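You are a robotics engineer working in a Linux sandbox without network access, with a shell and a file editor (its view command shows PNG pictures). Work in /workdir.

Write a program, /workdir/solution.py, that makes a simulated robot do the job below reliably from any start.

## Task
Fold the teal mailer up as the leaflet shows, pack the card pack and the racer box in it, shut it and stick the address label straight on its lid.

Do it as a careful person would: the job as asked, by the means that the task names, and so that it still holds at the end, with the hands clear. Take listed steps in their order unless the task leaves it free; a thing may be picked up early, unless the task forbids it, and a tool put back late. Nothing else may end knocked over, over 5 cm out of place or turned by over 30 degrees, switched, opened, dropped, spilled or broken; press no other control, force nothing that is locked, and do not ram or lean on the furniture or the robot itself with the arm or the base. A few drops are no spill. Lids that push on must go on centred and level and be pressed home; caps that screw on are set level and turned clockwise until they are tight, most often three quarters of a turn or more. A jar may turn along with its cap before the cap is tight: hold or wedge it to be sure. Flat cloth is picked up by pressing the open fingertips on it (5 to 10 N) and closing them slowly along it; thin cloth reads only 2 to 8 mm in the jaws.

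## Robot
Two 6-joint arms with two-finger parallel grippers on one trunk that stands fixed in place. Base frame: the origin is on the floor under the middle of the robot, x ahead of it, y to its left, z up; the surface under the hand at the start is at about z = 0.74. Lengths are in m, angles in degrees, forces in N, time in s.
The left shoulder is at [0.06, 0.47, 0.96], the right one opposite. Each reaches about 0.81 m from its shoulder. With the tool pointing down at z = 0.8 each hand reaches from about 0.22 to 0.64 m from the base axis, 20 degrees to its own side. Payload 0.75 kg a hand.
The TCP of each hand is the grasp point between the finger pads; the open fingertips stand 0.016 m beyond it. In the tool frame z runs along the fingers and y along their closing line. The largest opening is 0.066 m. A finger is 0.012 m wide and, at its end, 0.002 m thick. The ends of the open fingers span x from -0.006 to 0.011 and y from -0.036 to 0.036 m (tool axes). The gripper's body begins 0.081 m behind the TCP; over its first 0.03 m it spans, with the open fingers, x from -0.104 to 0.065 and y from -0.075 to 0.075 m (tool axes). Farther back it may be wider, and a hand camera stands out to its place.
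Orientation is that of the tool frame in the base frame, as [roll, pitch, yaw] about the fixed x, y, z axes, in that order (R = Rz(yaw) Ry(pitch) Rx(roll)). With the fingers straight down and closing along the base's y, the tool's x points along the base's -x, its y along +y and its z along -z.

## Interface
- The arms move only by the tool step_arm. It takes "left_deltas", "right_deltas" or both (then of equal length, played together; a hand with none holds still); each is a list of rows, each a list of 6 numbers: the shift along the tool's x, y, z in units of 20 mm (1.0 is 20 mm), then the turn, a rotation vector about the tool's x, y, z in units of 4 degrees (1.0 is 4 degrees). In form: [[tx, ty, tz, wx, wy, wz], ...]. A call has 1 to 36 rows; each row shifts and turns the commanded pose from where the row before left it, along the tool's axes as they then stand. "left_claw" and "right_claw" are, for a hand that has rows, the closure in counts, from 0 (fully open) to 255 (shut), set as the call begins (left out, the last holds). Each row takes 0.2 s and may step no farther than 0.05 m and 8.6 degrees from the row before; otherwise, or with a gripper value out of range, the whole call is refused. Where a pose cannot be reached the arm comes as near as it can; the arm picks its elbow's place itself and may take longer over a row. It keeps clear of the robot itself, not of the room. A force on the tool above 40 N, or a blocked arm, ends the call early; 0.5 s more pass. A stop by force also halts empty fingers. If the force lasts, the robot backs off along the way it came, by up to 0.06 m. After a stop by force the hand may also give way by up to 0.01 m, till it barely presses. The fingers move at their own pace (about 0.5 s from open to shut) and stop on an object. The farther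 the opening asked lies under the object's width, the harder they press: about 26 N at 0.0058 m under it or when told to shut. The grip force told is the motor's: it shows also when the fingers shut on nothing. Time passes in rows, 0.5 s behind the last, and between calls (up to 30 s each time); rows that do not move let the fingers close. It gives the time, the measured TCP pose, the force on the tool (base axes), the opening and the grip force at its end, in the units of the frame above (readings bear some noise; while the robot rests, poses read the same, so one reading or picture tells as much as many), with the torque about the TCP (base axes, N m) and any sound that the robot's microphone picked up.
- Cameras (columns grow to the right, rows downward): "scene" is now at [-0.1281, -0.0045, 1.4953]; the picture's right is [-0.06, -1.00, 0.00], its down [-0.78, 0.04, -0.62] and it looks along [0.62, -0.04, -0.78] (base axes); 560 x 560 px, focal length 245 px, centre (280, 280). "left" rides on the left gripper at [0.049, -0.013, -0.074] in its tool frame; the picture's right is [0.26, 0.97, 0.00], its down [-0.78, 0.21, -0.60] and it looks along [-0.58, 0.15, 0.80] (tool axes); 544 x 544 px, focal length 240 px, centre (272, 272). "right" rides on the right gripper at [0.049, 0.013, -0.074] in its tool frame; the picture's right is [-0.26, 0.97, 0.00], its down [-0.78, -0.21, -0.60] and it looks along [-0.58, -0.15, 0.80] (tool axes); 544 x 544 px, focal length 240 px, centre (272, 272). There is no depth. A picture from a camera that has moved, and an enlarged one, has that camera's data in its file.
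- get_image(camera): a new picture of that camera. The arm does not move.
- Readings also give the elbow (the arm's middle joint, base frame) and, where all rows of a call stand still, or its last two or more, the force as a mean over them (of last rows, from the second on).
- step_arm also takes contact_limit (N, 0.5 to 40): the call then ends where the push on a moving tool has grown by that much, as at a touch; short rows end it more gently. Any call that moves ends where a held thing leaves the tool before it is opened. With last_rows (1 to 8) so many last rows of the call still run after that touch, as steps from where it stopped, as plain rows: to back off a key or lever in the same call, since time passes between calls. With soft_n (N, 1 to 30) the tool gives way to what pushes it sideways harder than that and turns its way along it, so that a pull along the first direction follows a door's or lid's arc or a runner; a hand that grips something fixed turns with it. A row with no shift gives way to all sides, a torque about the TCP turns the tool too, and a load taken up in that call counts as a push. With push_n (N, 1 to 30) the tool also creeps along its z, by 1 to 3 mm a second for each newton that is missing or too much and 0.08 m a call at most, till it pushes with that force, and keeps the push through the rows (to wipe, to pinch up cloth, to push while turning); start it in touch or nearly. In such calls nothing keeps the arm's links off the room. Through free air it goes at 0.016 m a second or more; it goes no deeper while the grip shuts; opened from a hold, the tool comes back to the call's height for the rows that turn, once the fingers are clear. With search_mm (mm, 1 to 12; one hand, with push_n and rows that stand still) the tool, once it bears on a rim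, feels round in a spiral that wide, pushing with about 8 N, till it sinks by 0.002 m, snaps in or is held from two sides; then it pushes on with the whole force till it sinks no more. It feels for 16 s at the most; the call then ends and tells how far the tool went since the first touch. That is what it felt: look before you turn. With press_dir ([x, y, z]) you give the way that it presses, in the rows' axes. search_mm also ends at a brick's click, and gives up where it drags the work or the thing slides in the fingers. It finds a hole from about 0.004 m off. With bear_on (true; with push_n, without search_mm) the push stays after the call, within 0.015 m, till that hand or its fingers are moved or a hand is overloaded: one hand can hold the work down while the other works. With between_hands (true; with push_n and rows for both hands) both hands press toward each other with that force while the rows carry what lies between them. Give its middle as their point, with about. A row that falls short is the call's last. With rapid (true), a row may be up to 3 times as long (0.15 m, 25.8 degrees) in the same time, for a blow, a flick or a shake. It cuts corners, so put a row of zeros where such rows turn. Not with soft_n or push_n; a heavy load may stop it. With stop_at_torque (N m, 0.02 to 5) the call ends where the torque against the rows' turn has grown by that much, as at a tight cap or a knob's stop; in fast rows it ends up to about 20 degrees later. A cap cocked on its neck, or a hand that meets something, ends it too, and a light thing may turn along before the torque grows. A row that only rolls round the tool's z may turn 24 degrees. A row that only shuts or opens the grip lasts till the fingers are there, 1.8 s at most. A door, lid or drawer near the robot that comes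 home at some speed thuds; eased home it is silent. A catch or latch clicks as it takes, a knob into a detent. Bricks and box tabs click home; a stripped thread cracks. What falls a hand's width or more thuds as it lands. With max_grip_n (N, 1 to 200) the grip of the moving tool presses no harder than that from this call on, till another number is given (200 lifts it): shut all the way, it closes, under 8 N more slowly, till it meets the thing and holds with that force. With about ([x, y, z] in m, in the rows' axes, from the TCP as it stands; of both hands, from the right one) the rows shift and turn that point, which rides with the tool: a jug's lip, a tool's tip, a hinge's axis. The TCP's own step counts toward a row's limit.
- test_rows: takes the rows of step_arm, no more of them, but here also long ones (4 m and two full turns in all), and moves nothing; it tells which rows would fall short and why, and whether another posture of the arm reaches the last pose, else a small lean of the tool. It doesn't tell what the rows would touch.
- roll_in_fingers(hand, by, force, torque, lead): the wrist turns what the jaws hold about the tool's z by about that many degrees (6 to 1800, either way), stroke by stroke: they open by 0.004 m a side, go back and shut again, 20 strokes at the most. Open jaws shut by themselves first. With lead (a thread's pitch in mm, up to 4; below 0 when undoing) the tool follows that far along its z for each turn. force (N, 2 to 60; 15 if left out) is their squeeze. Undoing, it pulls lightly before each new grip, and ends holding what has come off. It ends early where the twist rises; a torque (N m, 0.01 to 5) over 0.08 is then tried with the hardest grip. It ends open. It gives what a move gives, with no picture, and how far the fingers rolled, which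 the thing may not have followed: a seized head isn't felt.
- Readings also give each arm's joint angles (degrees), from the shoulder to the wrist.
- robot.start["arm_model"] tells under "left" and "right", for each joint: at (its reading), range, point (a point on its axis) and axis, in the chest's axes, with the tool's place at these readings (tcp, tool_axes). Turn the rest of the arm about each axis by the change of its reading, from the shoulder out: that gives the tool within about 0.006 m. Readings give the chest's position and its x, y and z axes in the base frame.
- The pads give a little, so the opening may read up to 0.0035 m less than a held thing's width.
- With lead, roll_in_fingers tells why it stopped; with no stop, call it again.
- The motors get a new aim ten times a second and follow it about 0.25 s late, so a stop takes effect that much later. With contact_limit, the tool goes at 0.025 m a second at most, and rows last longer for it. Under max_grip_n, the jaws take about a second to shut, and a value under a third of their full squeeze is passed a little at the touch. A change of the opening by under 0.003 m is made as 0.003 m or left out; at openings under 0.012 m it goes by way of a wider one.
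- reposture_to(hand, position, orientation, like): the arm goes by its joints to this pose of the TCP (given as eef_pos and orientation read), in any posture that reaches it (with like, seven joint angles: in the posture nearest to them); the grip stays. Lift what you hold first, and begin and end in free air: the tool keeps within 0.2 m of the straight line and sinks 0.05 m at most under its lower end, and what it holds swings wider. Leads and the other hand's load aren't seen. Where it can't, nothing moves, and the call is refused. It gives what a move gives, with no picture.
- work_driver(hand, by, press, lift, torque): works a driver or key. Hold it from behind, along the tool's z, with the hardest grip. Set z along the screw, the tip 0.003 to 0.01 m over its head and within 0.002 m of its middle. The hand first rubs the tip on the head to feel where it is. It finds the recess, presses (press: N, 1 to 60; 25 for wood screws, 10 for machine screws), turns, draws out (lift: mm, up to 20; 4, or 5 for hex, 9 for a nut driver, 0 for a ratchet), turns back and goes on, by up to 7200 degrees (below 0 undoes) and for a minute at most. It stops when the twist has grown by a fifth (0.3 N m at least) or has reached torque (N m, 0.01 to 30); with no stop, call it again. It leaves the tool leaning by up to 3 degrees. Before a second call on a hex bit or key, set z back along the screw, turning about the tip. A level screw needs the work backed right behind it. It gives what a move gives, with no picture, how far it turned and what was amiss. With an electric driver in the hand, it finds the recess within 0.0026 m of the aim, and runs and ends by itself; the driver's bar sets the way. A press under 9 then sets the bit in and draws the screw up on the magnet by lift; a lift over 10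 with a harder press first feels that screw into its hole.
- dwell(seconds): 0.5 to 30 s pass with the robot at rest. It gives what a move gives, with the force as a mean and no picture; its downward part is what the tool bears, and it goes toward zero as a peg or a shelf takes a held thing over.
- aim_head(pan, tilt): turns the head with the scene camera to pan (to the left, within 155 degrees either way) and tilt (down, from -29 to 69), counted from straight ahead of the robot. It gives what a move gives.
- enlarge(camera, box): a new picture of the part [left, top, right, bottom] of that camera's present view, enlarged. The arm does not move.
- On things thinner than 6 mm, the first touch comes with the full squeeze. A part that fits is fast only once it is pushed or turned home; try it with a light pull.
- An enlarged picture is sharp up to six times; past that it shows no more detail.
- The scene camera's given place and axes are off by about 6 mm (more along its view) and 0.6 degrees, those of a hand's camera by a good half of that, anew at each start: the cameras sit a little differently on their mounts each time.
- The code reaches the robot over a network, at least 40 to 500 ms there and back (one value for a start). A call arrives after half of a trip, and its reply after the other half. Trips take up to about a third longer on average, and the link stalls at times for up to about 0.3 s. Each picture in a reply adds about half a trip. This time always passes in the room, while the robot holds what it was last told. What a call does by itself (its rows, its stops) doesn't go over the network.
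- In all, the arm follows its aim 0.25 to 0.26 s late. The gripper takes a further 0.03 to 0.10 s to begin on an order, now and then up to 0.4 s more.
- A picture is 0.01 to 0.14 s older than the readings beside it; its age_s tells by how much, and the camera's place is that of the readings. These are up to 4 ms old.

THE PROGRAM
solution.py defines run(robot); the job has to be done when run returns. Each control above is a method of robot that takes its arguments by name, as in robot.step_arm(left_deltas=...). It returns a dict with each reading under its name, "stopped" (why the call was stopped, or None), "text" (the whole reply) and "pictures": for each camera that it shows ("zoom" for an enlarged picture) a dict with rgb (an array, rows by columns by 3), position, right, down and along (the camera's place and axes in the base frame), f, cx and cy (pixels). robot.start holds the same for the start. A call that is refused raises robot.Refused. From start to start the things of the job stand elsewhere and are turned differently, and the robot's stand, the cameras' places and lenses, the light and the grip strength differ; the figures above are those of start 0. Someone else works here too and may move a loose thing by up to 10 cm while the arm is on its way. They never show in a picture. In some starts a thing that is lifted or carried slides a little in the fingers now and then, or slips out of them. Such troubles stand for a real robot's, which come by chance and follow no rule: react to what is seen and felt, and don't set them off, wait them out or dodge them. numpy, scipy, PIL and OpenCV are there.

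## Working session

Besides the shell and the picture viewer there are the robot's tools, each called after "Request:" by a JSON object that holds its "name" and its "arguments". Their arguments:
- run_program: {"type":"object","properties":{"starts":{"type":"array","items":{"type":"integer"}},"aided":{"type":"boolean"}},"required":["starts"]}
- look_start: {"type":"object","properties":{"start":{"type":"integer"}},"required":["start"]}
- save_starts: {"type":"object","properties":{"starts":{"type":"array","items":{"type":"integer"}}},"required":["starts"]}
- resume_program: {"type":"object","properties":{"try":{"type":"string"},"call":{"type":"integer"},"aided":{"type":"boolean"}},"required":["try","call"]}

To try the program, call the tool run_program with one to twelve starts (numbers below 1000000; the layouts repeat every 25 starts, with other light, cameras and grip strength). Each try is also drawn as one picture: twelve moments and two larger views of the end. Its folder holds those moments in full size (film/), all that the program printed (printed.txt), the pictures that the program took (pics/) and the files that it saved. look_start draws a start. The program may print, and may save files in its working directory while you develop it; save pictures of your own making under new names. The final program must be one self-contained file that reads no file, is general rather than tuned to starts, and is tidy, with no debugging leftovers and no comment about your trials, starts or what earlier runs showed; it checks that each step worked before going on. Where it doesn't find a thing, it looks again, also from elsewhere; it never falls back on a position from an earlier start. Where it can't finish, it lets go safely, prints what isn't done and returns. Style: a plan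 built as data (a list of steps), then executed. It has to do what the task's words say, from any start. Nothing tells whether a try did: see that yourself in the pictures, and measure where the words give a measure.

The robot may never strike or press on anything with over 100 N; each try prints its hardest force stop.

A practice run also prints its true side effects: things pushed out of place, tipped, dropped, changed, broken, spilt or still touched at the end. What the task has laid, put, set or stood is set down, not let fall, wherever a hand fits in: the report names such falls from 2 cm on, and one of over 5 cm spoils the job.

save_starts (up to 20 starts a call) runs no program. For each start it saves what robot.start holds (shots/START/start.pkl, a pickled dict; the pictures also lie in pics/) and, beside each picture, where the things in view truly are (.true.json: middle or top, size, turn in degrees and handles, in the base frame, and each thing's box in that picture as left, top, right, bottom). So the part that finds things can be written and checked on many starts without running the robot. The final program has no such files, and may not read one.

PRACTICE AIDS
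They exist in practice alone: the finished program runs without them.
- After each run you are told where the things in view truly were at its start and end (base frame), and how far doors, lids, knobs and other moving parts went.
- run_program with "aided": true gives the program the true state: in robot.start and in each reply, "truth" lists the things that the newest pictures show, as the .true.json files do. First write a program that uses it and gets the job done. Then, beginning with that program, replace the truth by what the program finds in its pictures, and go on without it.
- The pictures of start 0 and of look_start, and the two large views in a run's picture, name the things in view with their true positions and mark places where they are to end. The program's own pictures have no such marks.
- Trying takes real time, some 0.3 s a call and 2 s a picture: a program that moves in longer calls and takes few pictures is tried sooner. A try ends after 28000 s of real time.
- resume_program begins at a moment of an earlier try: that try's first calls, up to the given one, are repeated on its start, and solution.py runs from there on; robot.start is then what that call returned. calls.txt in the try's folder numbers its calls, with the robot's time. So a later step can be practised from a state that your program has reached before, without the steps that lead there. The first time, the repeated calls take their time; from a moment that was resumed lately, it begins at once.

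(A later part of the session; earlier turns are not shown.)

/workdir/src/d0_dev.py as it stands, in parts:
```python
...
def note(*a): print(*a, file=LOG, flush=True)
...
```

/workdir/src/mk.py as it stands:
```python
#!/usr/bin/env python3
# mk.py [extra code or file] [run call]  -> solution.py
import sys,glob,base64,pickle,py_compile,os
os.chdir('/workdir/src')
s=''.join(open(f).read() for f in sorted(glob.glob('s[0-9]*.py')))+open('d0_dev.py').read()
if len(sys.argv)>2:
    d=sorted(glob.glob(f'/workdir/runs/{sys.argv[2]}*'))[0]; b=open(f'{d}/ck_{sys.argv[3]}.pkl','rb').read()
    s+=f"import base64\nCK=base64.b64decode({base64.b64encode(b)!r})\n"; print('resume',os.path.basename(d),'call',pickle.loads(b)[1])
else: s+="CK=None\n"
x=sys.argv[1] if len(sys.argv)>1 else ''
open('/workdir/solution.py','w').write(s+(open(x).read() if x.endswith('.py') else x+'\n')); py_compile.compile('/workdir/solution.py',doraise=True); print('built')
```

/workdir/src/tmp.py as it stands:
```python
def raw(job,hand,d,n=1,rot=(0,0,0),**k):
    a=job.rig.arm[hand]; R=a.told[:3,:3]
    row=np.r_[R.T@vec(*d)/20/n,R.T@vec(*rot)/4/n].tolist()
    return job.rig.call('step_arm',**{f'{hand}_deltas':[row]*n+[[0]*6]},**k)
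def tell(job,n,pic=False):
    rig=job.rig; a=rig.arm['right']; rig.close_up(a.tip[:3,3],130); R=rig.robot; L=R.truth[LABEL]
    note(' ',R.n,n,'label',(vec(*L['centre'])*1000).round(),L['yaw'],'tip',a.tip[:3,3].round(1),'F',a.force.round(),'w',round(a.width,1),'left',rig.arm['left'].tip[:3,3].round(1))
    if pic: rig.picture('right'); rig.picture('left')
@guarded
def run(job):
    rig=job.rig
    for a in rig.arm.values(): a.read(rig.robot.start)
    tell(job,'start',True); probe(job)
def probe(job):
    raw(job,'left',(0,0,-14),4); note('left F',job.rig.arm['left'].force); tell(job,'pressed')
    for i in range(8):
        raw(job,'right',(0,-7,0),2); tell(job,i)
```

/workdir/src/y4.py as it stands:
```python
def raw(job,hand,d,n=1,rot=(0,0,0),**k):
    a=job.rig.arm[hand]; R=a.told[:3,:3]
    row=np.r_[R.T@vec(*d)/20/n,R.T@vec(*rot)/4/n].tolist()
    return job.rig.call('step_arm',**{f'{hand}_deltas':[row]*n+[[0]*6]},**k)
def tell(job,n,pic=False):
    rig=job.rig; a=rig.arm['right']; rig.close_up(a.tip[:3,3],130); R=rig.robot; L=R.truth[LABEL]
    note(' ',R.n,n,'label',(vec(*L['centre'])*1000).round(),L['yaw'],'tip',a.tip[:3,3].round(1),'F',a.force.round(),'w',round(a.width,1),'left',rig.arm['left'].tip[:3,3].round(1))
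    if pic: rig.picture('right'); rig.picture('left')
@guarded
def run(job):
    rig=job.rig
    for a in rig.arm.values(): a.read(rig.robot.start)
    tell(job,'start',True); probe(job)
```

Request:
{"name": "resume_program", "arguments": {"try": "106_start95", "call": 724, "aided": true}}

```text
start 95: the program ran to its end; ended at 1386 s after 19 calls; force stops 0; side effects: order label is still touched; order box lid is still touched; picture: runs/108_start95/film.png
truly, at the start (base frame, m): teal mailer middle [0.28, 0.095, 0.741], turned -105.0 degrees; card pack middle [0.282, 0.557, 0.758], turned -173.0 degrees; teal mailer inside top [0.284, 0.094, 0.743], turned -105.0 degrees; racer box middle [0.292, 0.427, 0.76], turned -180.0 degrees; address label middle [0.258, -0.311, 0.815], turned -124.0 degrees; teal mailer back wall middle [0.366, 0.071, 0.741], turned to -0.0 degrees (shut 90.0, open 0.0); teal mailer right outer wall middle [0.247, -0.027, 0.741], turned to -0.0 degrees (shut 90.0, open 0.0); teal mailer front wall middle [0.194, 0.118, 0.741], turned to 0.0 degrees (shut 90.0, open 0.0); teal mailer right back ear middle [0.334, -0.04, 0.741], turned to 0.0 degrees (shut 90.0, open 0.0); teal mailer right wall top middle [0.237, -0.061, 0.741], turned to 0.0 degrees (shut 90.0, open 0.0); teal mailer right front ear middle [0.165, 0.007, 0.741], turned to -0.0 degrees (shut 90.0, open 0.0); teal mailer right inner wall middle [0.228, -0.095, 0.741], turned to 0.0 degrees (shut 90.0, open 0.0); teal mailer left outer wall middle [0.313, 0.216, 0.741], turned to -0.0 degrees (shut 90.0, open 0.0); teal mailer lid middle [0.45, 0.048, 0.741], turned to -0.0 degrees (shut 90.0, open 0.0); teal mailer left back ear middle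 [0.395, 0.182, 0.741], turned to 0.0 degrees (shut 90.0, open 0.0); teal mailer right lid wing middle [0.422, -0.054, 0.741], turned to 0.0 degrees (shut 90.0, open 0.0)
truly, at the end (base frame, m): address label middle [0.378, -0.028, 0.812], turned 88.0 degrees; teal mailer lid middle [0.374, -0.013, 0.804], turned to 91.3 degrees (shut 90.0, open 0.0); teal mailer back wall middle [0.43, -0.014, 0.774], turned to 91.1 degrees (shut 90.0, open 0.0); teal mailer right wall top middle [0.372, -0.104, 0.806], turned to 93.0 degrees (shut 90.0, open 0.0); teal mailer left wall top middle [0.376, 0.077, 0.807], turned to 82.0 degrees (shut 90.0, open 0.0); teal mailer right lid wing middle [0.373, -0.096, 0.78], turned to 89.7 degrees (shut 90.0, open 0.0); teal mailer left lid wing middle [0.377, 0.069, 0.78], turned to 89.1 degrees (shut 90.0, open 0.0); teal mailer tuck flap middle [0.32, -0.012, 0.773], turned to 88.3 degrees (shut 90.0, open 0.0); teal mailer right inner wall middle [0.372, -0.1, 0.774], turned to 86.3 degrees (shut 90.0, open 0.0); teal mailer left inner wall middle [0.376, 0.073, 0.775], turned to 97.3 degrees (shut 90.0, open 0.0); teal mailer front wall middle [0.317, -0.012, 0.774], turned to 89.3 degrees (shut 90.0, open 0.0); teal mailer right outer wall middle [0.372, -0.107, 0.774], turned to 89.6 degrees (shut 90.0, open 0.0); label feeder middle [0.292, -0.334, 0.777], turned -123.0 degrees; leaflet middle [0.749, 0.145, 0.873], turned -89.0 degrees
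truly, parts that move: teal mailer back wall turns from 90 (shut) to 0 (open) degrees: -0 at the start, -0 to 152.6 on the way, 91.1 at the end; teal mailer right outer wall turns from 90 (shut) to 0 (open) degrees: -0 at the start, -0 to 90.4 on the way, 89.6 at the end; teal mailer front wall turns from 90 (shut) to 0 (open) degrees: 0 at the start, -0.3 to 151.1 on the way, 89.3 at the end; teal mailer right back ear turns from 90 (shut) to 0 (open) degrees: 0 at the start, -46.4 to 150.8 on the way, 89.5 at the end; teal mailer right wall top turns from 90 (shut) to 0 (open) degrees: 0 at the start, -0.2 to 99.5 on the way, 93 at the end; teal mailer right front ear turns from 90 (shut) to 0 (open) degrees: -0 at the start, -39.4 to 148.5 on the way, 89.5 at the end; teal mailer right inner wall turns from 90 (shut) to 0 (open) degrees: 0 at the start, 0 to 108.8 on the way, 86.3 at the end; teal mailer left outer wall turns from 90 (shut) to 0 (open) degrees: -0 at the start, -0 to 90.4 on the way, 89.6 at the end
```

```bash
cd /workdir/src; cp old/final_a.py ../solution.py; d=$(ls -d ../runs/1[0-9][0-9]_* | tail -1); echo $d; grep -v quality $d/log.txt | cut -c1-150; python3 - $d <<'EOF'
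import cv2,numpy as np,glob,sys
d=sys.argv[1]; key=lambda f:int(f.split('/')[-1].split('_')[0])
z=sorted(glob.glob(d+'/pics/*_zoom.png'),key=key); r=sorted(glob.glob(d+'/pics/*_right.png'),key=key)[-3:]
row=lambda fs:np.hstack([np.clip(255*(cv2.resize(cv2.imread(f),(480,480),interpolation=cv2.INTER_CUBIC)/255.)**0.7,0,255).astype('uint8') for f in fs])
cv2.imwrite('/workdir/v/a.png',np.vstack([row([z[0],z[3],z[6]]),row(r)]))
EOF
```

```text
../runs/108_start95
  699 start label [395.   2. 812.] 88.0 tip [425.7  -9.7 815.5] F [  5.   5. -10.] w 14.3 left [392.1  18.7 809.4]
  703 0 label [393.  -1. 812.] 88.0 tip [423.8 -11.9 815.4] F [ 13.  13. -12.] w 14.3 left [390.6  16.8 809.5]
  705 1 label [390.  -5. 812.] 88.0 tip [420.2 -16.2 815.5] F [ 12.  14. -13.] w 14.3 left [386.9  13.7 809.2]
  707 2 label [386.  -9. 812.] 88.0 tip [416.7 -20.4 815.6] F [ 13.  16. -15.] w 14.0 left [383.4  10.9 809.2]
  711 3 label [383. -14. 812.] 88.0 tip [413.6 -25.3 815.6] F [ 12.  16. -14.] w 14.0 left [380.3   8.7 808.9]
  713 4 label [380. -21. 812.] 88.0 tip [410.6 -31.7 815.5] F [ 11.  17. -14.] w 14.0 left [377.7   7.  808.5]
  715 5 label [378. -28. 812.] 88.0 tip [408.1 -39.1 815.4] F [ 10.  16. -15.] w 14.0 left [375.4   5.2 808.5]
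```

View /workdir/v/a.png

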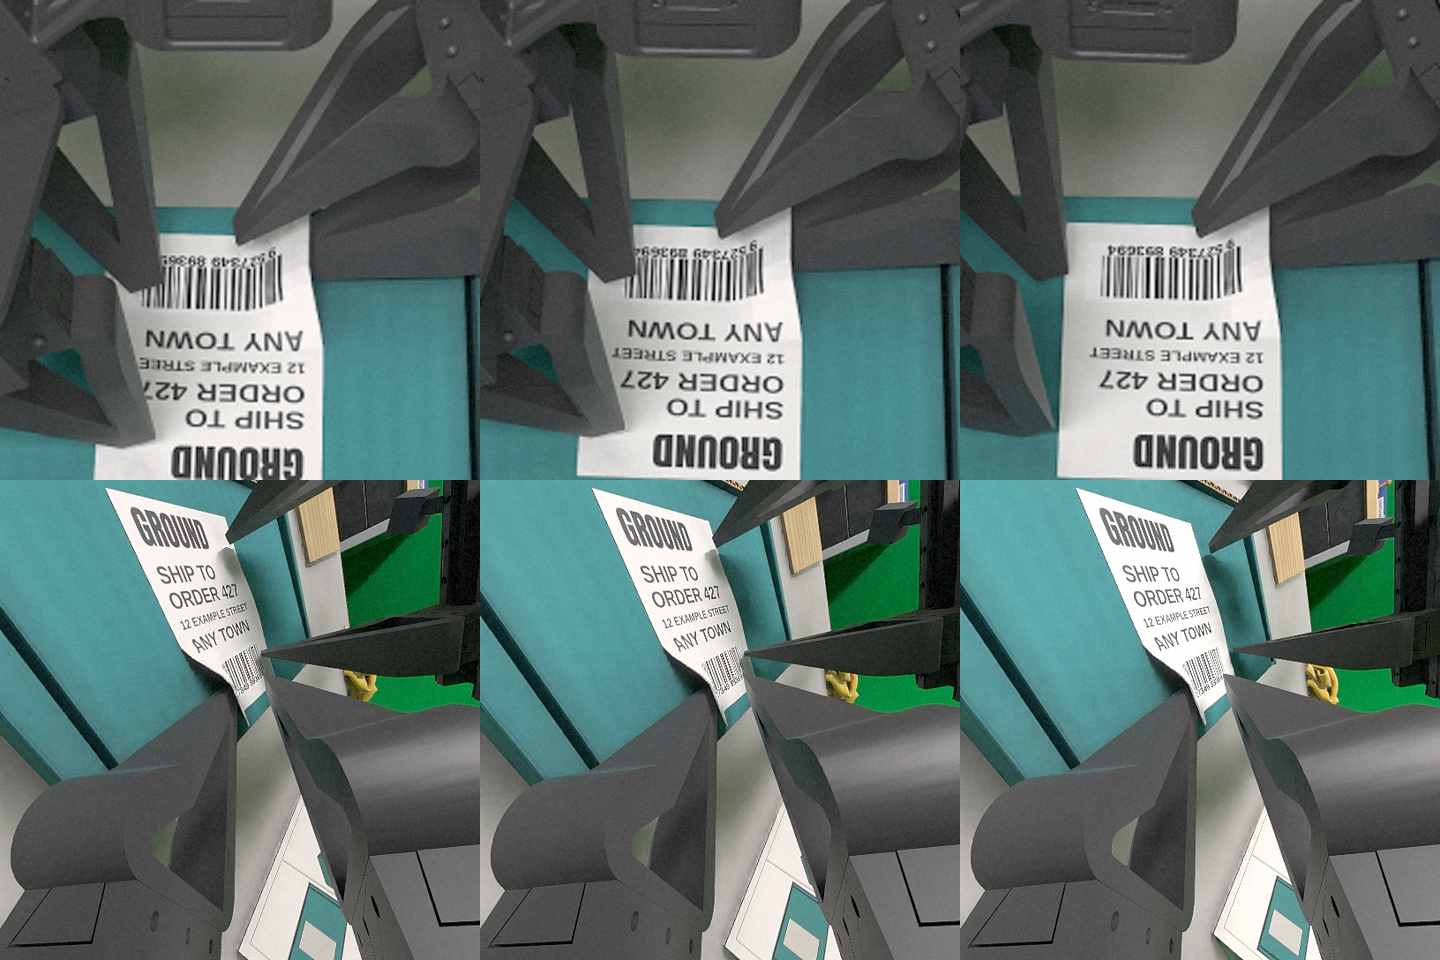

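```bash
cd /workdir/src; (cat y4.py; cat <<'EOF'
def probe(job):
    raw(job,'left',(0,0,-14),4); note('left F',job.rig.arm['left'].force); tell(job,'pressed')
    for i in range(8):
        raw(job,'right',(0,-7,0),2); tell(job,i)
EOF
) > tmp.py; python3 mk.py tmp.py 106_start95 698
```

```text
resume 106_start95 call 698
built
```

Request:
{"name": "resume_program", "arguments": {"try": "106_start95", "call": 724, "aided": true}}

```text
start 95: the program ran to its end; ended at 1390 s after 21 calls; force stops 0; side effects: order label is still touched; order box lid is still touched; picture: runs/109_start95/film.png
truly, at the start (base frame, m): teal mailer middle [0.28, 0.095, 0.741], turned -105.0 degrees; card pack middle [0.282, 0.557, 0.758], turned -173.0 degrees; teal mailer inside top [0.284, 0.094, 0.743], turned -105.0 degrees; racer box middle [0.292, 0.427, 0.76], turned -180.0 degrees; address label middle [0.258, -0.311, 0.815], turned -124.0 degrees; teal mailer back wall middle [0.366, 0.071, 0.741], turned to -0.0 degrees (shut 90.0, open 0.0); teal mailer right outer wall middle [0.247, -0.027, 0.741], turned to -0.0 degrees (shut 90.0, open 0.0); teal mailer front wall middle [0.194, 0.118, 0.741], turned to 0.0 degrees (shut 90.0, open 0.0); teal mailer right back ear middle [0.334, -0.04, 0.741], turned to 0.0 degrees (shut 90.0, open 0.0); teal mailer right wall top middle [0.237, -0.061, 0.741], turned to 0.0 degrees (shut 90.0, open 0.0); teal mailer right front ear middle [0.165, 0.007, 0.741], turned to -0.0 degrees (shut 90.0, open 0.0); teal mailer right inner wall middle [0.228, -0.095, 0.741], turned to 0.0 degrees (shut 90.0, open 0.0); teal mailer left outer wall middle [0.313, 0.216, 0.741], turned to -0.0 degrees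 (shut 90.0, open 0.0); teal mailer lid middle [0.45, 0.048, 0.741], turned to -0.0 degrees (shut 90.0, open 0.0); teal mailer left back ear middle [0.395, 0.182, 0.741], turned to 0.0 degrees (shut 90.0, open 0.0); teal mailer right lid wing middle [0.422, -0.054, 0.741], turned to 0.0 degrees (shut 90.0, open 0.0)
truly, at the end (base frame, m): address label middle [0.376, -0.029, 0.812], turned 86.0 degrees; teal mailer lid middle [0.374, -0.015, 0.804], turned to 91.2 degrees (shut 90.0, open 0.0); teal mailer back wall middle [0.429, -0.018, 0.774], turned to 91.2 degrees (shut 90.0, open 0.0); teal mailer right wall top middle [0.368, -0.105, 0.806], turned to 93.0 degrees (shut 90.0, open 0.0); teal mailer right lid wing middle [0.37, -0.097, 0.78], turned to 89.6 degrees (shut 90.0, open 0.0); teal mailer left wall top middle [0.378, 0.075, 0.807], turned to 82.0 degrees (shut 90.0, open 0.0); teal mailer tuck flap middle [0.319, -0.012, 0.773], turned to 88.4 degrees (shut 90.0, open 0.0); teal mailer front wall middle [0.316, -0.012, 0.774], turned to 89.2 degrees (shut 90.0, open 0.0); teal mailer right inner wall middle [0.368, -0.101, 0.774], turned to 86.3 degrees (shut 90.0, open 0.0); teal mailer right outer wall middle [0.368, -0.108, 0.774], turned to 89.6 degrees (shut 90.0, open 0.0); teal mailer left inner wall middle [0.378, 0.071, 0.775], turned to 97.3 degrees (shut 90.0, open 0.0); label feeder middle [0.292, -0.334, 0.777], turned -123.0 degrees; leaflet middle [0.749, 0.145, 0.873], turned -89.0 degrees
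truly, parts that move: teal mailer back wall turns from 90 (shut) to 0 (open) degrees: -0 at the start, -0 to 91.2 on the way, 91.2 at the end; teal mailer right outer wall turns from 90 (shut) to 0 (open) degrees: -0 at the start, -0 to 89.6 on the way, 89.6 at the end; teal mailer front wall turns from 90 (shut) to 0 (open) degrees: 0 at the start, 0 to 89.4 on the way, 89.2 at the end; teal mailer right back ear turns from 90 (shut) to 0 (open) degrees: 0 at the start, 0 to 0 on the way, 0 at the end; teal mailer right wall top turns from 90 (shut) to 0 (open) degrees: 0 at the start, 0 to 93 on the way, 93 at the end; teal mailer right front ear turns from 90 (shut) to 0 (open) degrees: -0 at the start, -0 to -0 on the way, -0 at the end; teal mailer right inner wall turns from 90 (shut) to 0 (open) degrees: 0 at the start, 0 to 86.3 on the way, 86.3 at the end; teal mailer left outer wall turns from 90 (shut) to 0 (open) degrees: -0 at the start, -0 to -0 on the way, -0 at the end
```

```bash
cd /workdir/src; d=$(ls -d ../runs/1[0-9][0-9]_* | tail -1); echo $d; grep -v quality $d/log.txt | cut -c1-150; (cat y4.py; cat <<'EOF'
def probe(job):
    a=job.rig.arm['right']; s=-np.sign(a.told[2,1])
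    for i in range(2):
        raw(job,'right',(0,0,0),3,(-10,0,0),about=[0.0037,0.007*s,0.016]); tell(job,f'rot{i}')
    for i in range(6):
        raw(job,'right',(0,-7,0),2); tell(job,i)
EOF
) > tmp.py; python3 mk.py tmp.py 106_start95 698
```

```text
../runs/109_start95
  699 start label [395.   2. 812.] 88.0 tip [425.7  -9.7 815.5] F [  5.   5. -10.] w 14.3 left [392.1  18.7 809.4]
left F [-3.3  5.6 29.9]
  703 pressed label [396.  -1. 812.] 88.0 tip [427.2 -11.6 815.2] F [  6.   3. -10.] w 14.6 left [394.3  16.2 808.9]
  705 0 label [397.  -2. 812.] 88.0 tip [427.5 -13.6 815.6] F [ 14.  13. -13.] w 14.3 left [394.3  14.5 808.9]
  707 1 label [395.  -5. 812.] 88.0 tip [425.9 -16.7 815.3] F [ 15.  14. -14.] w 14.0 left [392.6  11.6 808.5]
  709 2 label [392.  -9. 812.] 87.0 tip [422.3 -21.1 815.5] F [ 16.  16. -15.] w 14.0 left [389.4   8.9 808.4]
  711 3 label [389. -12. 812.] 87.0 tip [419.3 -24.5 815.3] F [ 15.  18. -14.] w 14.0 left [386.5   6.2 808.5]
  713 4 label [385. -17. 812.] 86.0 tip [415.2 -29.3 815.4] F [ 14.  19. -15.] w 14.0 left [383.1   2.9 808.5]
  715 5 label [382. -20. 812.] 86.0 tip [412.3 -33.3 815.5] F [ 14.  20. -16.] w 14.0 left [380.    0.5 808.5]
  717 6 label [380. -24. 812.] 86.0 tip [409.7 -36.5 815.4] F [ 13.  21. -16.] w 14.0 left [377.8  -1.2 808.5]
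  719 7 label [376. -29. 812.] 86.0 tip [406.2 -42.1 815.5] F [ 13.  21. -17.] w 14.0 left [374.8  -3.2 807.9]
resume 106_start95 call 698
built
```

Request:
{"name": "resume_program", "arguments": {"try": "106_start95", "call": 724, "aided": true}}

```text
start 95: the program ran to its end; ended at 1389 s after 19 calls; force stops 0; side effects: order label is still touched; picture: runs/110_start95/film.png
truly, at the start (base frame, m): teal mailer middle [0.28, 0.095, 0.741], turned -105.0 degrees; card pack middle [0.282, 0.557, 0.758], turned -173.0 degrees; teal mailer inside top [0.284, 0.094, 0.743], turned -105.0 degrees; racer box middle [0.292, 0.427, 0.76], turned -180.0 degrees; address label middle [0.258, -0.311, 0.815], turned -124.0 degrees; teal mailer back wall middle [0.366, 0.071, 0.741], turned to -0.0 degrees (shut 90.0, open 0.0); teal mailer right outer wall middle [0.247, -0.027, 0.741], turned to -0.0 degrees (shut 90.0, open 0.0); teal mailer front wall middle [0.194, 0.118, 0.741], turned to 0.0 degrees (shut 90.0, open 0.0); teal mailer right back ear middle [0.334, -0.04, 0.741], turned to 0.0 degrees (shut 90.0, open 0.0); teal mailer right wall top middle [0.237, -0.061, 0.741], turned to 0.0 degrees (shut 90.0, open 0.0); teal mailer right front ear middle [0.165, 0.007, 0.741], turned to -0.0 degrees (shut 90.0, open 0.0); teal mailer right inner wall middle [0.228, -0.095, 0.741], turned to 0.0 degrees (shut 90.0, open 0.0); teal mailer left outer wall middle [0.313, 0.216, 0.741], turned to -0.0 degrees (shut 90.0, open 0.0); teal mailer lid middle [0.45, 0.048, 0.741], turned to -0.0 degrees (shut 90.0, open 0.0); teal mailer left back ear middle [0.395, 0.182, 0.741], turned to 0.0 degrees (shut 90.0, open 0.0); teal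 mailer right lid wing middle [0.422, -0.054, 0.741], turned to 0.0 degrees (shut 90.0, open 0.0)
truly, at the end (base frame, m): address label middle [0.395, 0.0, 0.806], turned 88.0 degrees; teal mailer lid middle [0.391, 0.016, 0.804], turned to 91.4 degrees (shut 90.0, open 0.0); teal mailer right wall top middle [0.389, -0.075, 0.806], turned to 93.0 degrees (shut 90.0, open 0.0); teal mailer right lid wing middle [0.39, -0.066, 0.78], turned to 89.7 degrees (shut 90.0, open 0.0); teal mailer right inner wall middle [0.389, -0.071, 0.774], turned to 86.3 degrees (shut 90.0, open 0.0); teal mailer tuck flap middle [0.337, 0.017, 0.773], turned to 88.1 degrees (shut 90.0, open 0.0); teal mailer back wall middle [0.447, 0.014, 0.774], turned to 91.0 degrees (shut 90.0, open 0.0); teal mailer right outer wall middle [0.389, -0.078, 0.774], turned to 89.6 degrees (shut 90.0, open 0.0); teal mailer front wall middle [0.334, 0.017, 0.774], turned to 89.4 degrees (shut 90.0, open 0.0); teal mailer left wall top middle [0.393, 0.106, 0.807], turned to 82.0 degrees (shut 90.0, open 0.0); teal mailer left inner wall middle [0.393, 0.102, 0.775], turned to 97.3 degrees (shut 90.0, open 0.0); label feeder middle [0.292, -0.334, 0.777], turned -123.0 degrees; leaflet middle [0.749, 0.145, 0.873], turned -89.0 degrees
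truly, parts that move: teal mailer back wall turns from 90 (shut) to 0 (open) degrees: -0 at the start, -0 to 91 on the way, 91 at the end; teal mailer right outer wall turns from 90 (shut) to 0 (open) degrees: -0 at the start, -0 to 89.6 on the way, 89.6 at the end; teal mailer front wall turns from 90 (shut) to 0 (open) degrees: 0 at the start, 0 to 89.4 on the way, 89.4 at the end; teal mailer right back ear turns from 90 (shut) to 0 (open) degrees: 0 at the start, 0 to 0 on the way, 0 at the end; teal mailer right wall top turns from 90 (shut) to 0 (open) degrees: 0 at the start, 0 to 93 on the way, 93 at the end; teal mailer right front ear turns from 90 (shut) to 0 (open) degrees: -0 at the start, -0 to -0 on the way, -0 at the end; teal mailer right inner wall turns from 90 (shut) to 0 (open) degrees: 0 at the start, 0 to 86.3 on the way, 86.3 at the end; teal mailer left outer wall turns from 90 (shut) to 0 (open) degrees: -0 at the start, -0 to -0 on the way, -0 at the end
```

```bash
cd /workdir/src; cp old/final_a.py ../solution.py; d=$(ls -d ../runs/1[0-9][0-9]_* | tail -1); echo $d; grep -v quality $d/log.txt | cut -c1-150
```

```text
../runs/110_start95
  699 start label [395.   2. 812.] 88.0 tip [425.7  -9.7 815.5] F [  5.   5. -10.] w 14.3 left [392.1  18.7 809.4]
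  703 rot0 label [395.   1. 813.] 88.0 tip [425.4  -8.8 814.4] F [ 3.  4. -9.] w 14.0 left [391.7  18.2 809.4]
  705 rot1 label [395.   1. 816.] 88.0 tip [428.   -7.3 818. ] F [ 2.  0. -6.] w 14.0 left [391.9  18.3 809.3]
  707 0 label [395.   1. 815.] 88.0 tip [429.2 -10.2 821. ] F [11.  9. -6.] w 14.0 left [391.9  18.3 809.3]
  709 1 label [395.   1. 812.] 88.0 tip [429.6 -17.6 820.6] F [11.  9. -6.] w 14.0 left [391.9  18.3 809.3]
  711 2 label [395.   1. 806.] 88.0 tip [430.2 -24.7 821.3] F [11.  9. -6.] w 14.0 left [391.9  18.2 809.3]
  713 3 label [395.   0. 806.] 88.0 tip [428.3 -33.2 821. ] F [11.  9. -5.] w 14.0 left [391.9  18.2 809.3]
  715 4 label [395.   0. 806.] 88.0 tip [427.2 -39.1 821.4] F [10.  7. -6.] w 14.0 left [391.9  18.2 809.3]
  717 5 label [395.   0. 806.] 88.0 tip [428.6 -46.5 821.9] F [11.  8. -5.] w 14.0 left [391.9  18.2 809.3]
```

```bash
cd /workdir/src; wc -l *.py; cat s4b_label.py
```

```text
    96 d0_dev.py
    58 dp.py
     7 dry.py
     4 ed.py
    10 ev.py
     8 ev2.py
     8 final.py
     5 l1.py
    21 l2.py
     8 l3.py
    20 l4.py
     7 l5.py
   163 lib.py
    30 lint.py
    11 mk.py
    11 mont.py
    10 mp.py
    21 o1.py
     6 o10.py
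    24 o11.py
    13 o12.py
    24 o13.py
    13 o14.py
    15 o15.py
    28 o16.py
    18 o17.py
    26 o18.py
    12 o2.py
    15 o3.py
    12 o4.py
     9 o5.py
     9 o6.py
    23 o7.py
    21 o8.py
    13 o9.py
    35 p1.py
    14 p2.py
    19 pv.py
     9 q.py
   500 s1_core.py
   201 s2_model.py
   129 s2b_track.py
   207 s2c_things.py
    95 s3_cal.py
   836 s4_job.py
   190 s4b_label.py
   179 s5_plan.py
    11 t1.py
    26 t10.py
    15 t11.py
    24 t12.py
    16 t13.py
    12 t14.py
     3 t15.py
    13 t2.py
    21 t3.py
    13 t4.py
    24 t5.py
    21 t6.py
    28 t7.py
    16 t8.py
    18 t9.py
    19 tmp.py
     8 v0.py
     6 v1.py
    15 v2.py
     9 v3.py
    24 v4.py
    16 v5.py
    26 vl.py
    12 x1.py
     9 x10.py
     3 x11.py
    24 x12.py
    19 x13.py
    49 x14.py
    14 x15.py
    19 x2.py
     3 x3.py
    16 x4.py
    11 x5.py
     4 x6.py
    11 x7.py
    17 x8.py
    30 x9.py
    37 xb.py
     6 xr.py
     8 y1.py
     5 y2.py
    26 y3.py
    13 y4.py
  3913 total


# ---------------------------------------------------------------- the label

LABEL_PLACE = (0, -16, LID_TOP)     # on the shut lid, a little right of the middle, as the leaflet has it
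FINGERS = np.array([(x * (5.5 + 0.325 * z), y * (25 + 0.39 * z), -z) for x in (-1, 1) for y in (-1, 1) for z in range(0, 71, 5)])


class Pinch:
    """The way to take the label's free end from its left (1) or its right (-1). The hand slopes down at it."""

    DEPTH, OPENING = 16.0, 45.0

    def __init__(self, label, side):
        self.label, self.side = label, side
        self.axes = turn(EX, 55 * side) @ turn(EY, 15) @ np.column_stack([side * EX, EZ, -side * EY])

    def tip(self, out, level, width):
        """Pose of the hand with its lower finger this far out from the label's middle line, at this level.

        The deeper the finger, the wider it is beside the feeder's bar, and the farther it keeps from that.
        """
        spot = carry(self.label.frame, (-32 + 0.22 * min(level, 0), self.side * out, level))
        return finger(self.label.frame[:3, :3] @ self.axes, spot, -EZ, width)

    def path(self):
        beside = self.tip(38, -self.DEPTH, self.OPENING)
        return [drawn_back(beside, 120), beside, self.tip(21, -self.DEPTH, self.OPENING), self.tip(10, 120, 0)]

    def clearance(self):
        """How near the fingers come to the robot's base plate."""
        return min((carry(tip, FINGERS)[:, ::2] - STAND).max(1).min() for tip in self.path())

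    def grasp(self):
        """Pose of the hand, coming from the right, in the frame of the label once that has sprung flat between the fingers."""
        up = self.axes[:, 1] * np.sign(self.axes[2, 1])
        flat = turn(np.cross(up, EZ), np.degrees(np.arccos(up[2]))) @ self.axes
        return pose(turn(EZ, 90 + 90 * self.side)) @ pose(flat, (-32, 14 * self.side, 0))


def pinches(label):
    return sorted((Pinch(label, side) for side in (-1, 1)), key=lambda pinch: -min(pinch.clearance(), 10))


def see_label(job):
    def search():
        rough = find_label(job.rig.picture('scene'))
        if job.label is not None and norm(rough.middle - job.label.middle) > 130:
            raise Setback('the label is not on its feeder')
        return rough

    rough = job.elsewhere(search)
    stencil = Stencil(job.rig.close_up(rough.middle, 190), LABEL, on_dark=True)
    job.label = fit_block(rough, [stencil], ON_THE_FLAT)[0]
    job.seen_thing(LABEL, job.label)  # dev


def label_is_free(job, attempts):
    """Whether the fingers fit between the feeder and the robot, or the feeder has been turned as far as it may be."""
    turned = abs(yaw_of(job.label.frame) - job.feeder_yaw)
    return pinches(job.label)[0].clearance() > job.finger_room or turned > 14 or attempts > 2


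def turn_feeder(job):
    """Nudge the feeder's far end aslant, which swings one side of the label away from the robot."""
    see_label(job)
    rig, frame = job.rig, job.label.frame
    side = 1 if job.feeder_yaw < -10 else -1
    push = 7 * frame[:3, :3] @ unit((0.6, -side, 0))

    def at(x, out):
        return frame @ pose(attitude(0, 28 * side, 180), (x, side * out, -25))

    rig.travel({'right': drawn_back(at(78, 72), 90)}, {'right': 0})
    rig.move({'right': at(78, 70)}, stride=15, free=True)
    rig.move({'right': [at(78, 60), at(93, 45)]}, stride=3, force={'right': push}, rest=2)
    rig.insist('right', push, 20)
    rig.move({'right': at(88, 66)}, stride=6)
    job.leave('right', back=90)
    see_label(job)


def take_label(job):
    """Hook one finger under the end that stands out from the feeder, close the fingers and peel the label off."""
    rig = job.rig
    see_label(job)
    pinch = next((way for way in pinches(job.label) if rig.enter('right', way.path()) and rig.allows('right', way.path())), None)
    if pinch is None:
        job.finger_room = pinches(job.label)[0].clearance() + 4
        raise Setback('the label is out of reach')
    note('pinch', pinch.side, rig.arm['right'].flipped, [round(p.clearance()) for p in pinches(job.label)])  # dev
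    rig.move({'right': drawn_back(pinch.path()[1], 60)}, width={'right': pinch.OPENING}, free=True)
    rig.settle('right')
    pinch.label = job.confirm(LABEL, job.label, 'right')
    rig.move({'right': pinch.path()[1:3]}, stride=6, free=True)
    job.snap('right')  # dev
    rig.move({'right': pinch.tip(18, 2, pinch.OPENING)}, stride=5)
    for width in pinch.OPENING * vec(0.6, 0.3, 0):
        rig.move({'right': pinch.tip(18, 3, width)}, width={'right': width}, rest=2)
    job.snap('right')  # dev
    rig.move({'right': pinch.tip(10, 55, 0)}, stride=4)
    rig.move({'right': pinch.tip(10, 120, 0)}, stride=10)
    job.snap('right')  # dev
    job.pinch, job.grasp = pinch, pinch.grasp()
    job.park('right')


def measure_grasp(job):
    """See how the label lies between the fingers. Returns whether that is much as it was thought to."""
    guess = Block(job.rig.arm['right'].tip @ inv(job.grasp), SIZES[LABEL])
    stencil = Stencil(job.rig.close_up(guess.middle, 190), LABEL)
    seen = fit_block(guess, [stencil], np.eye(6)[[0, 1, 3, 5]])[0]
    seen, match = fit_block(seen, [stencil], np.eye(6)[[0, 1, 3, 4, 5]])
    offset = inv(guess.frame) @ seen.frame
    job.seen_thing(LABEL, seen, match, offset[:3, 3], np.degrees(rotvec_of(offset)))  # dev
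    if match < 0.4 or max(gap(guess.frame, seen.frame)) > 40:
        job.grasp = None
        raise Setback('the label is not in the fingers')
    _, pitch, yaw = np.degrees(rotvec_of(offset))
    job.grasp = inv(nudge(vec(*offset[:2, 3], 0, 0, np.clip(pitch, -8, 8), yaw))) @ job.grasp
    return norm(offset[:2, 3]) < 3 and abs(yaw) < 1


def lay_label(job):
    """Set the label's left edge on the lid, lower the rest, pin it with the other hand and let go.

    The finger that is drawn out twists the label a little, so it is laid that much the other way.
    """
    rig, home = job.rig, job.mailer.frame @ pose(turn(EZ, 2 * job.pinch.side - 1), LABEL_PLACE)

    def tilted(angle, y=0.0, z=0.0):
        return home @ shift(0, y, z) @ about(29.5 * EY, EX, -angle) @ job.grasp

    if not rig.enter('right', [tilted(35, z=120), tilted(20, y=-15, z=70), tilted(35), tilted(30, y=-35, z=-14)]):
        raise Setback('the lid is out of reach')
    for _ in range(4):
        rig.move({'right': tilted(20, y=-15, z=70)}, free=True)
        rig.settle('right')
        if measure_grasp(job):
            break
    job.check()
    rig.move({'right': tilted(35, z=10)}, free=True)
    rig.settle('right')
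    low = tilted(30, y=-3.5, z=-14)
    rig.move({'right': [tilted(35), low]}, stride=3)
    job.snap('right')  # dev
    job.grasp = None
    job.finished.add('label laid')
    thumb = pose(job.axes(0, 27, 90), carry(home, (0, 19, 1)))
    opened = finger(low[:3, :3], low[:3, 3], -EZ, 14)
    try:
        rig.travel({'left': drawn_back(thumb, 70)}, {'left': 50})
        job.press('left', thumb, 7, 50)
    finally:
        rig.move({'right': opened}, width={'right': 14}, rest=3)
        rig.move({'right': [shift(*(up * EZ - out * home[:3, 1])) @ opened for out, up in ((30, 0), (80, 15))]}, stride=4)
    job.snap('right')  # dev
    job.leave('right', 'left', back=60)


def return_label(job):
    """Leave a label that cannot be used on top of its feeder."""
    job.grasp, pinch = None, Pinch(Block(job.label.frame @ shift(40), job.label.size), job.pinch.side)
    if job.rig.enter('right', [pinch.tip(10, 120, 0), pinch.tip(18, 5, 0)]):
        job.rig.move({'right': [pinch.tip(-10, 50, 0), pinch.tip(18, 5, 0)]}, stride=8)
        job.rig.move({'right': [pinch.tip(18, 5, 20), pinch.tip(50, 5, 20)]}, width={'right': 20}, stride=4)


def label_on_lid(job):
    """The label's pose in the mailer's frame, or None if it is not on the lid."""
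    guess = Block(job.mailer.frame @ shift(*LABEL_PLACE), SIZES[LABEL])
    seen, match = fit_block(guess, [Stencil(job.rig.close_up(guess.middle, 230), LABEL)], ON_THE_FLAT)
    job.seen_thing(LABEL, seen, match)  # dev
    return inv(job.mailer.frame) @ seen.frame if match > 0.6 and gap(seen.frame, guess.frame)[0] < 35 else None


def press_label(job):
    """Dab the whole label down with the fingertips."""
    label = label_on_lid(job)
    if label is None:
        job.finished.discard('lid')
        raise Setback('the label is not seen on the lid')
    frame, hand = job.mailer.frame @ label, job.nearer_hand()
    dabs = [(dabbing(frame, y, hand), width) for width, ys in ((22, (22, 8, -8, -22)), (OPEN, (-22, -8, 8, 22))) for y in ys]
    job.approach(hand, dabs[0][0], 60, dabs[0][1])
    for tip, width in dabs:
        job.press(hand, tip, 4, width)
        job.rig.move({hand: raised(tip, 6)}, stride=6)
    job.leave(hand, back=60)
    job.finished.add('label pressed')
```

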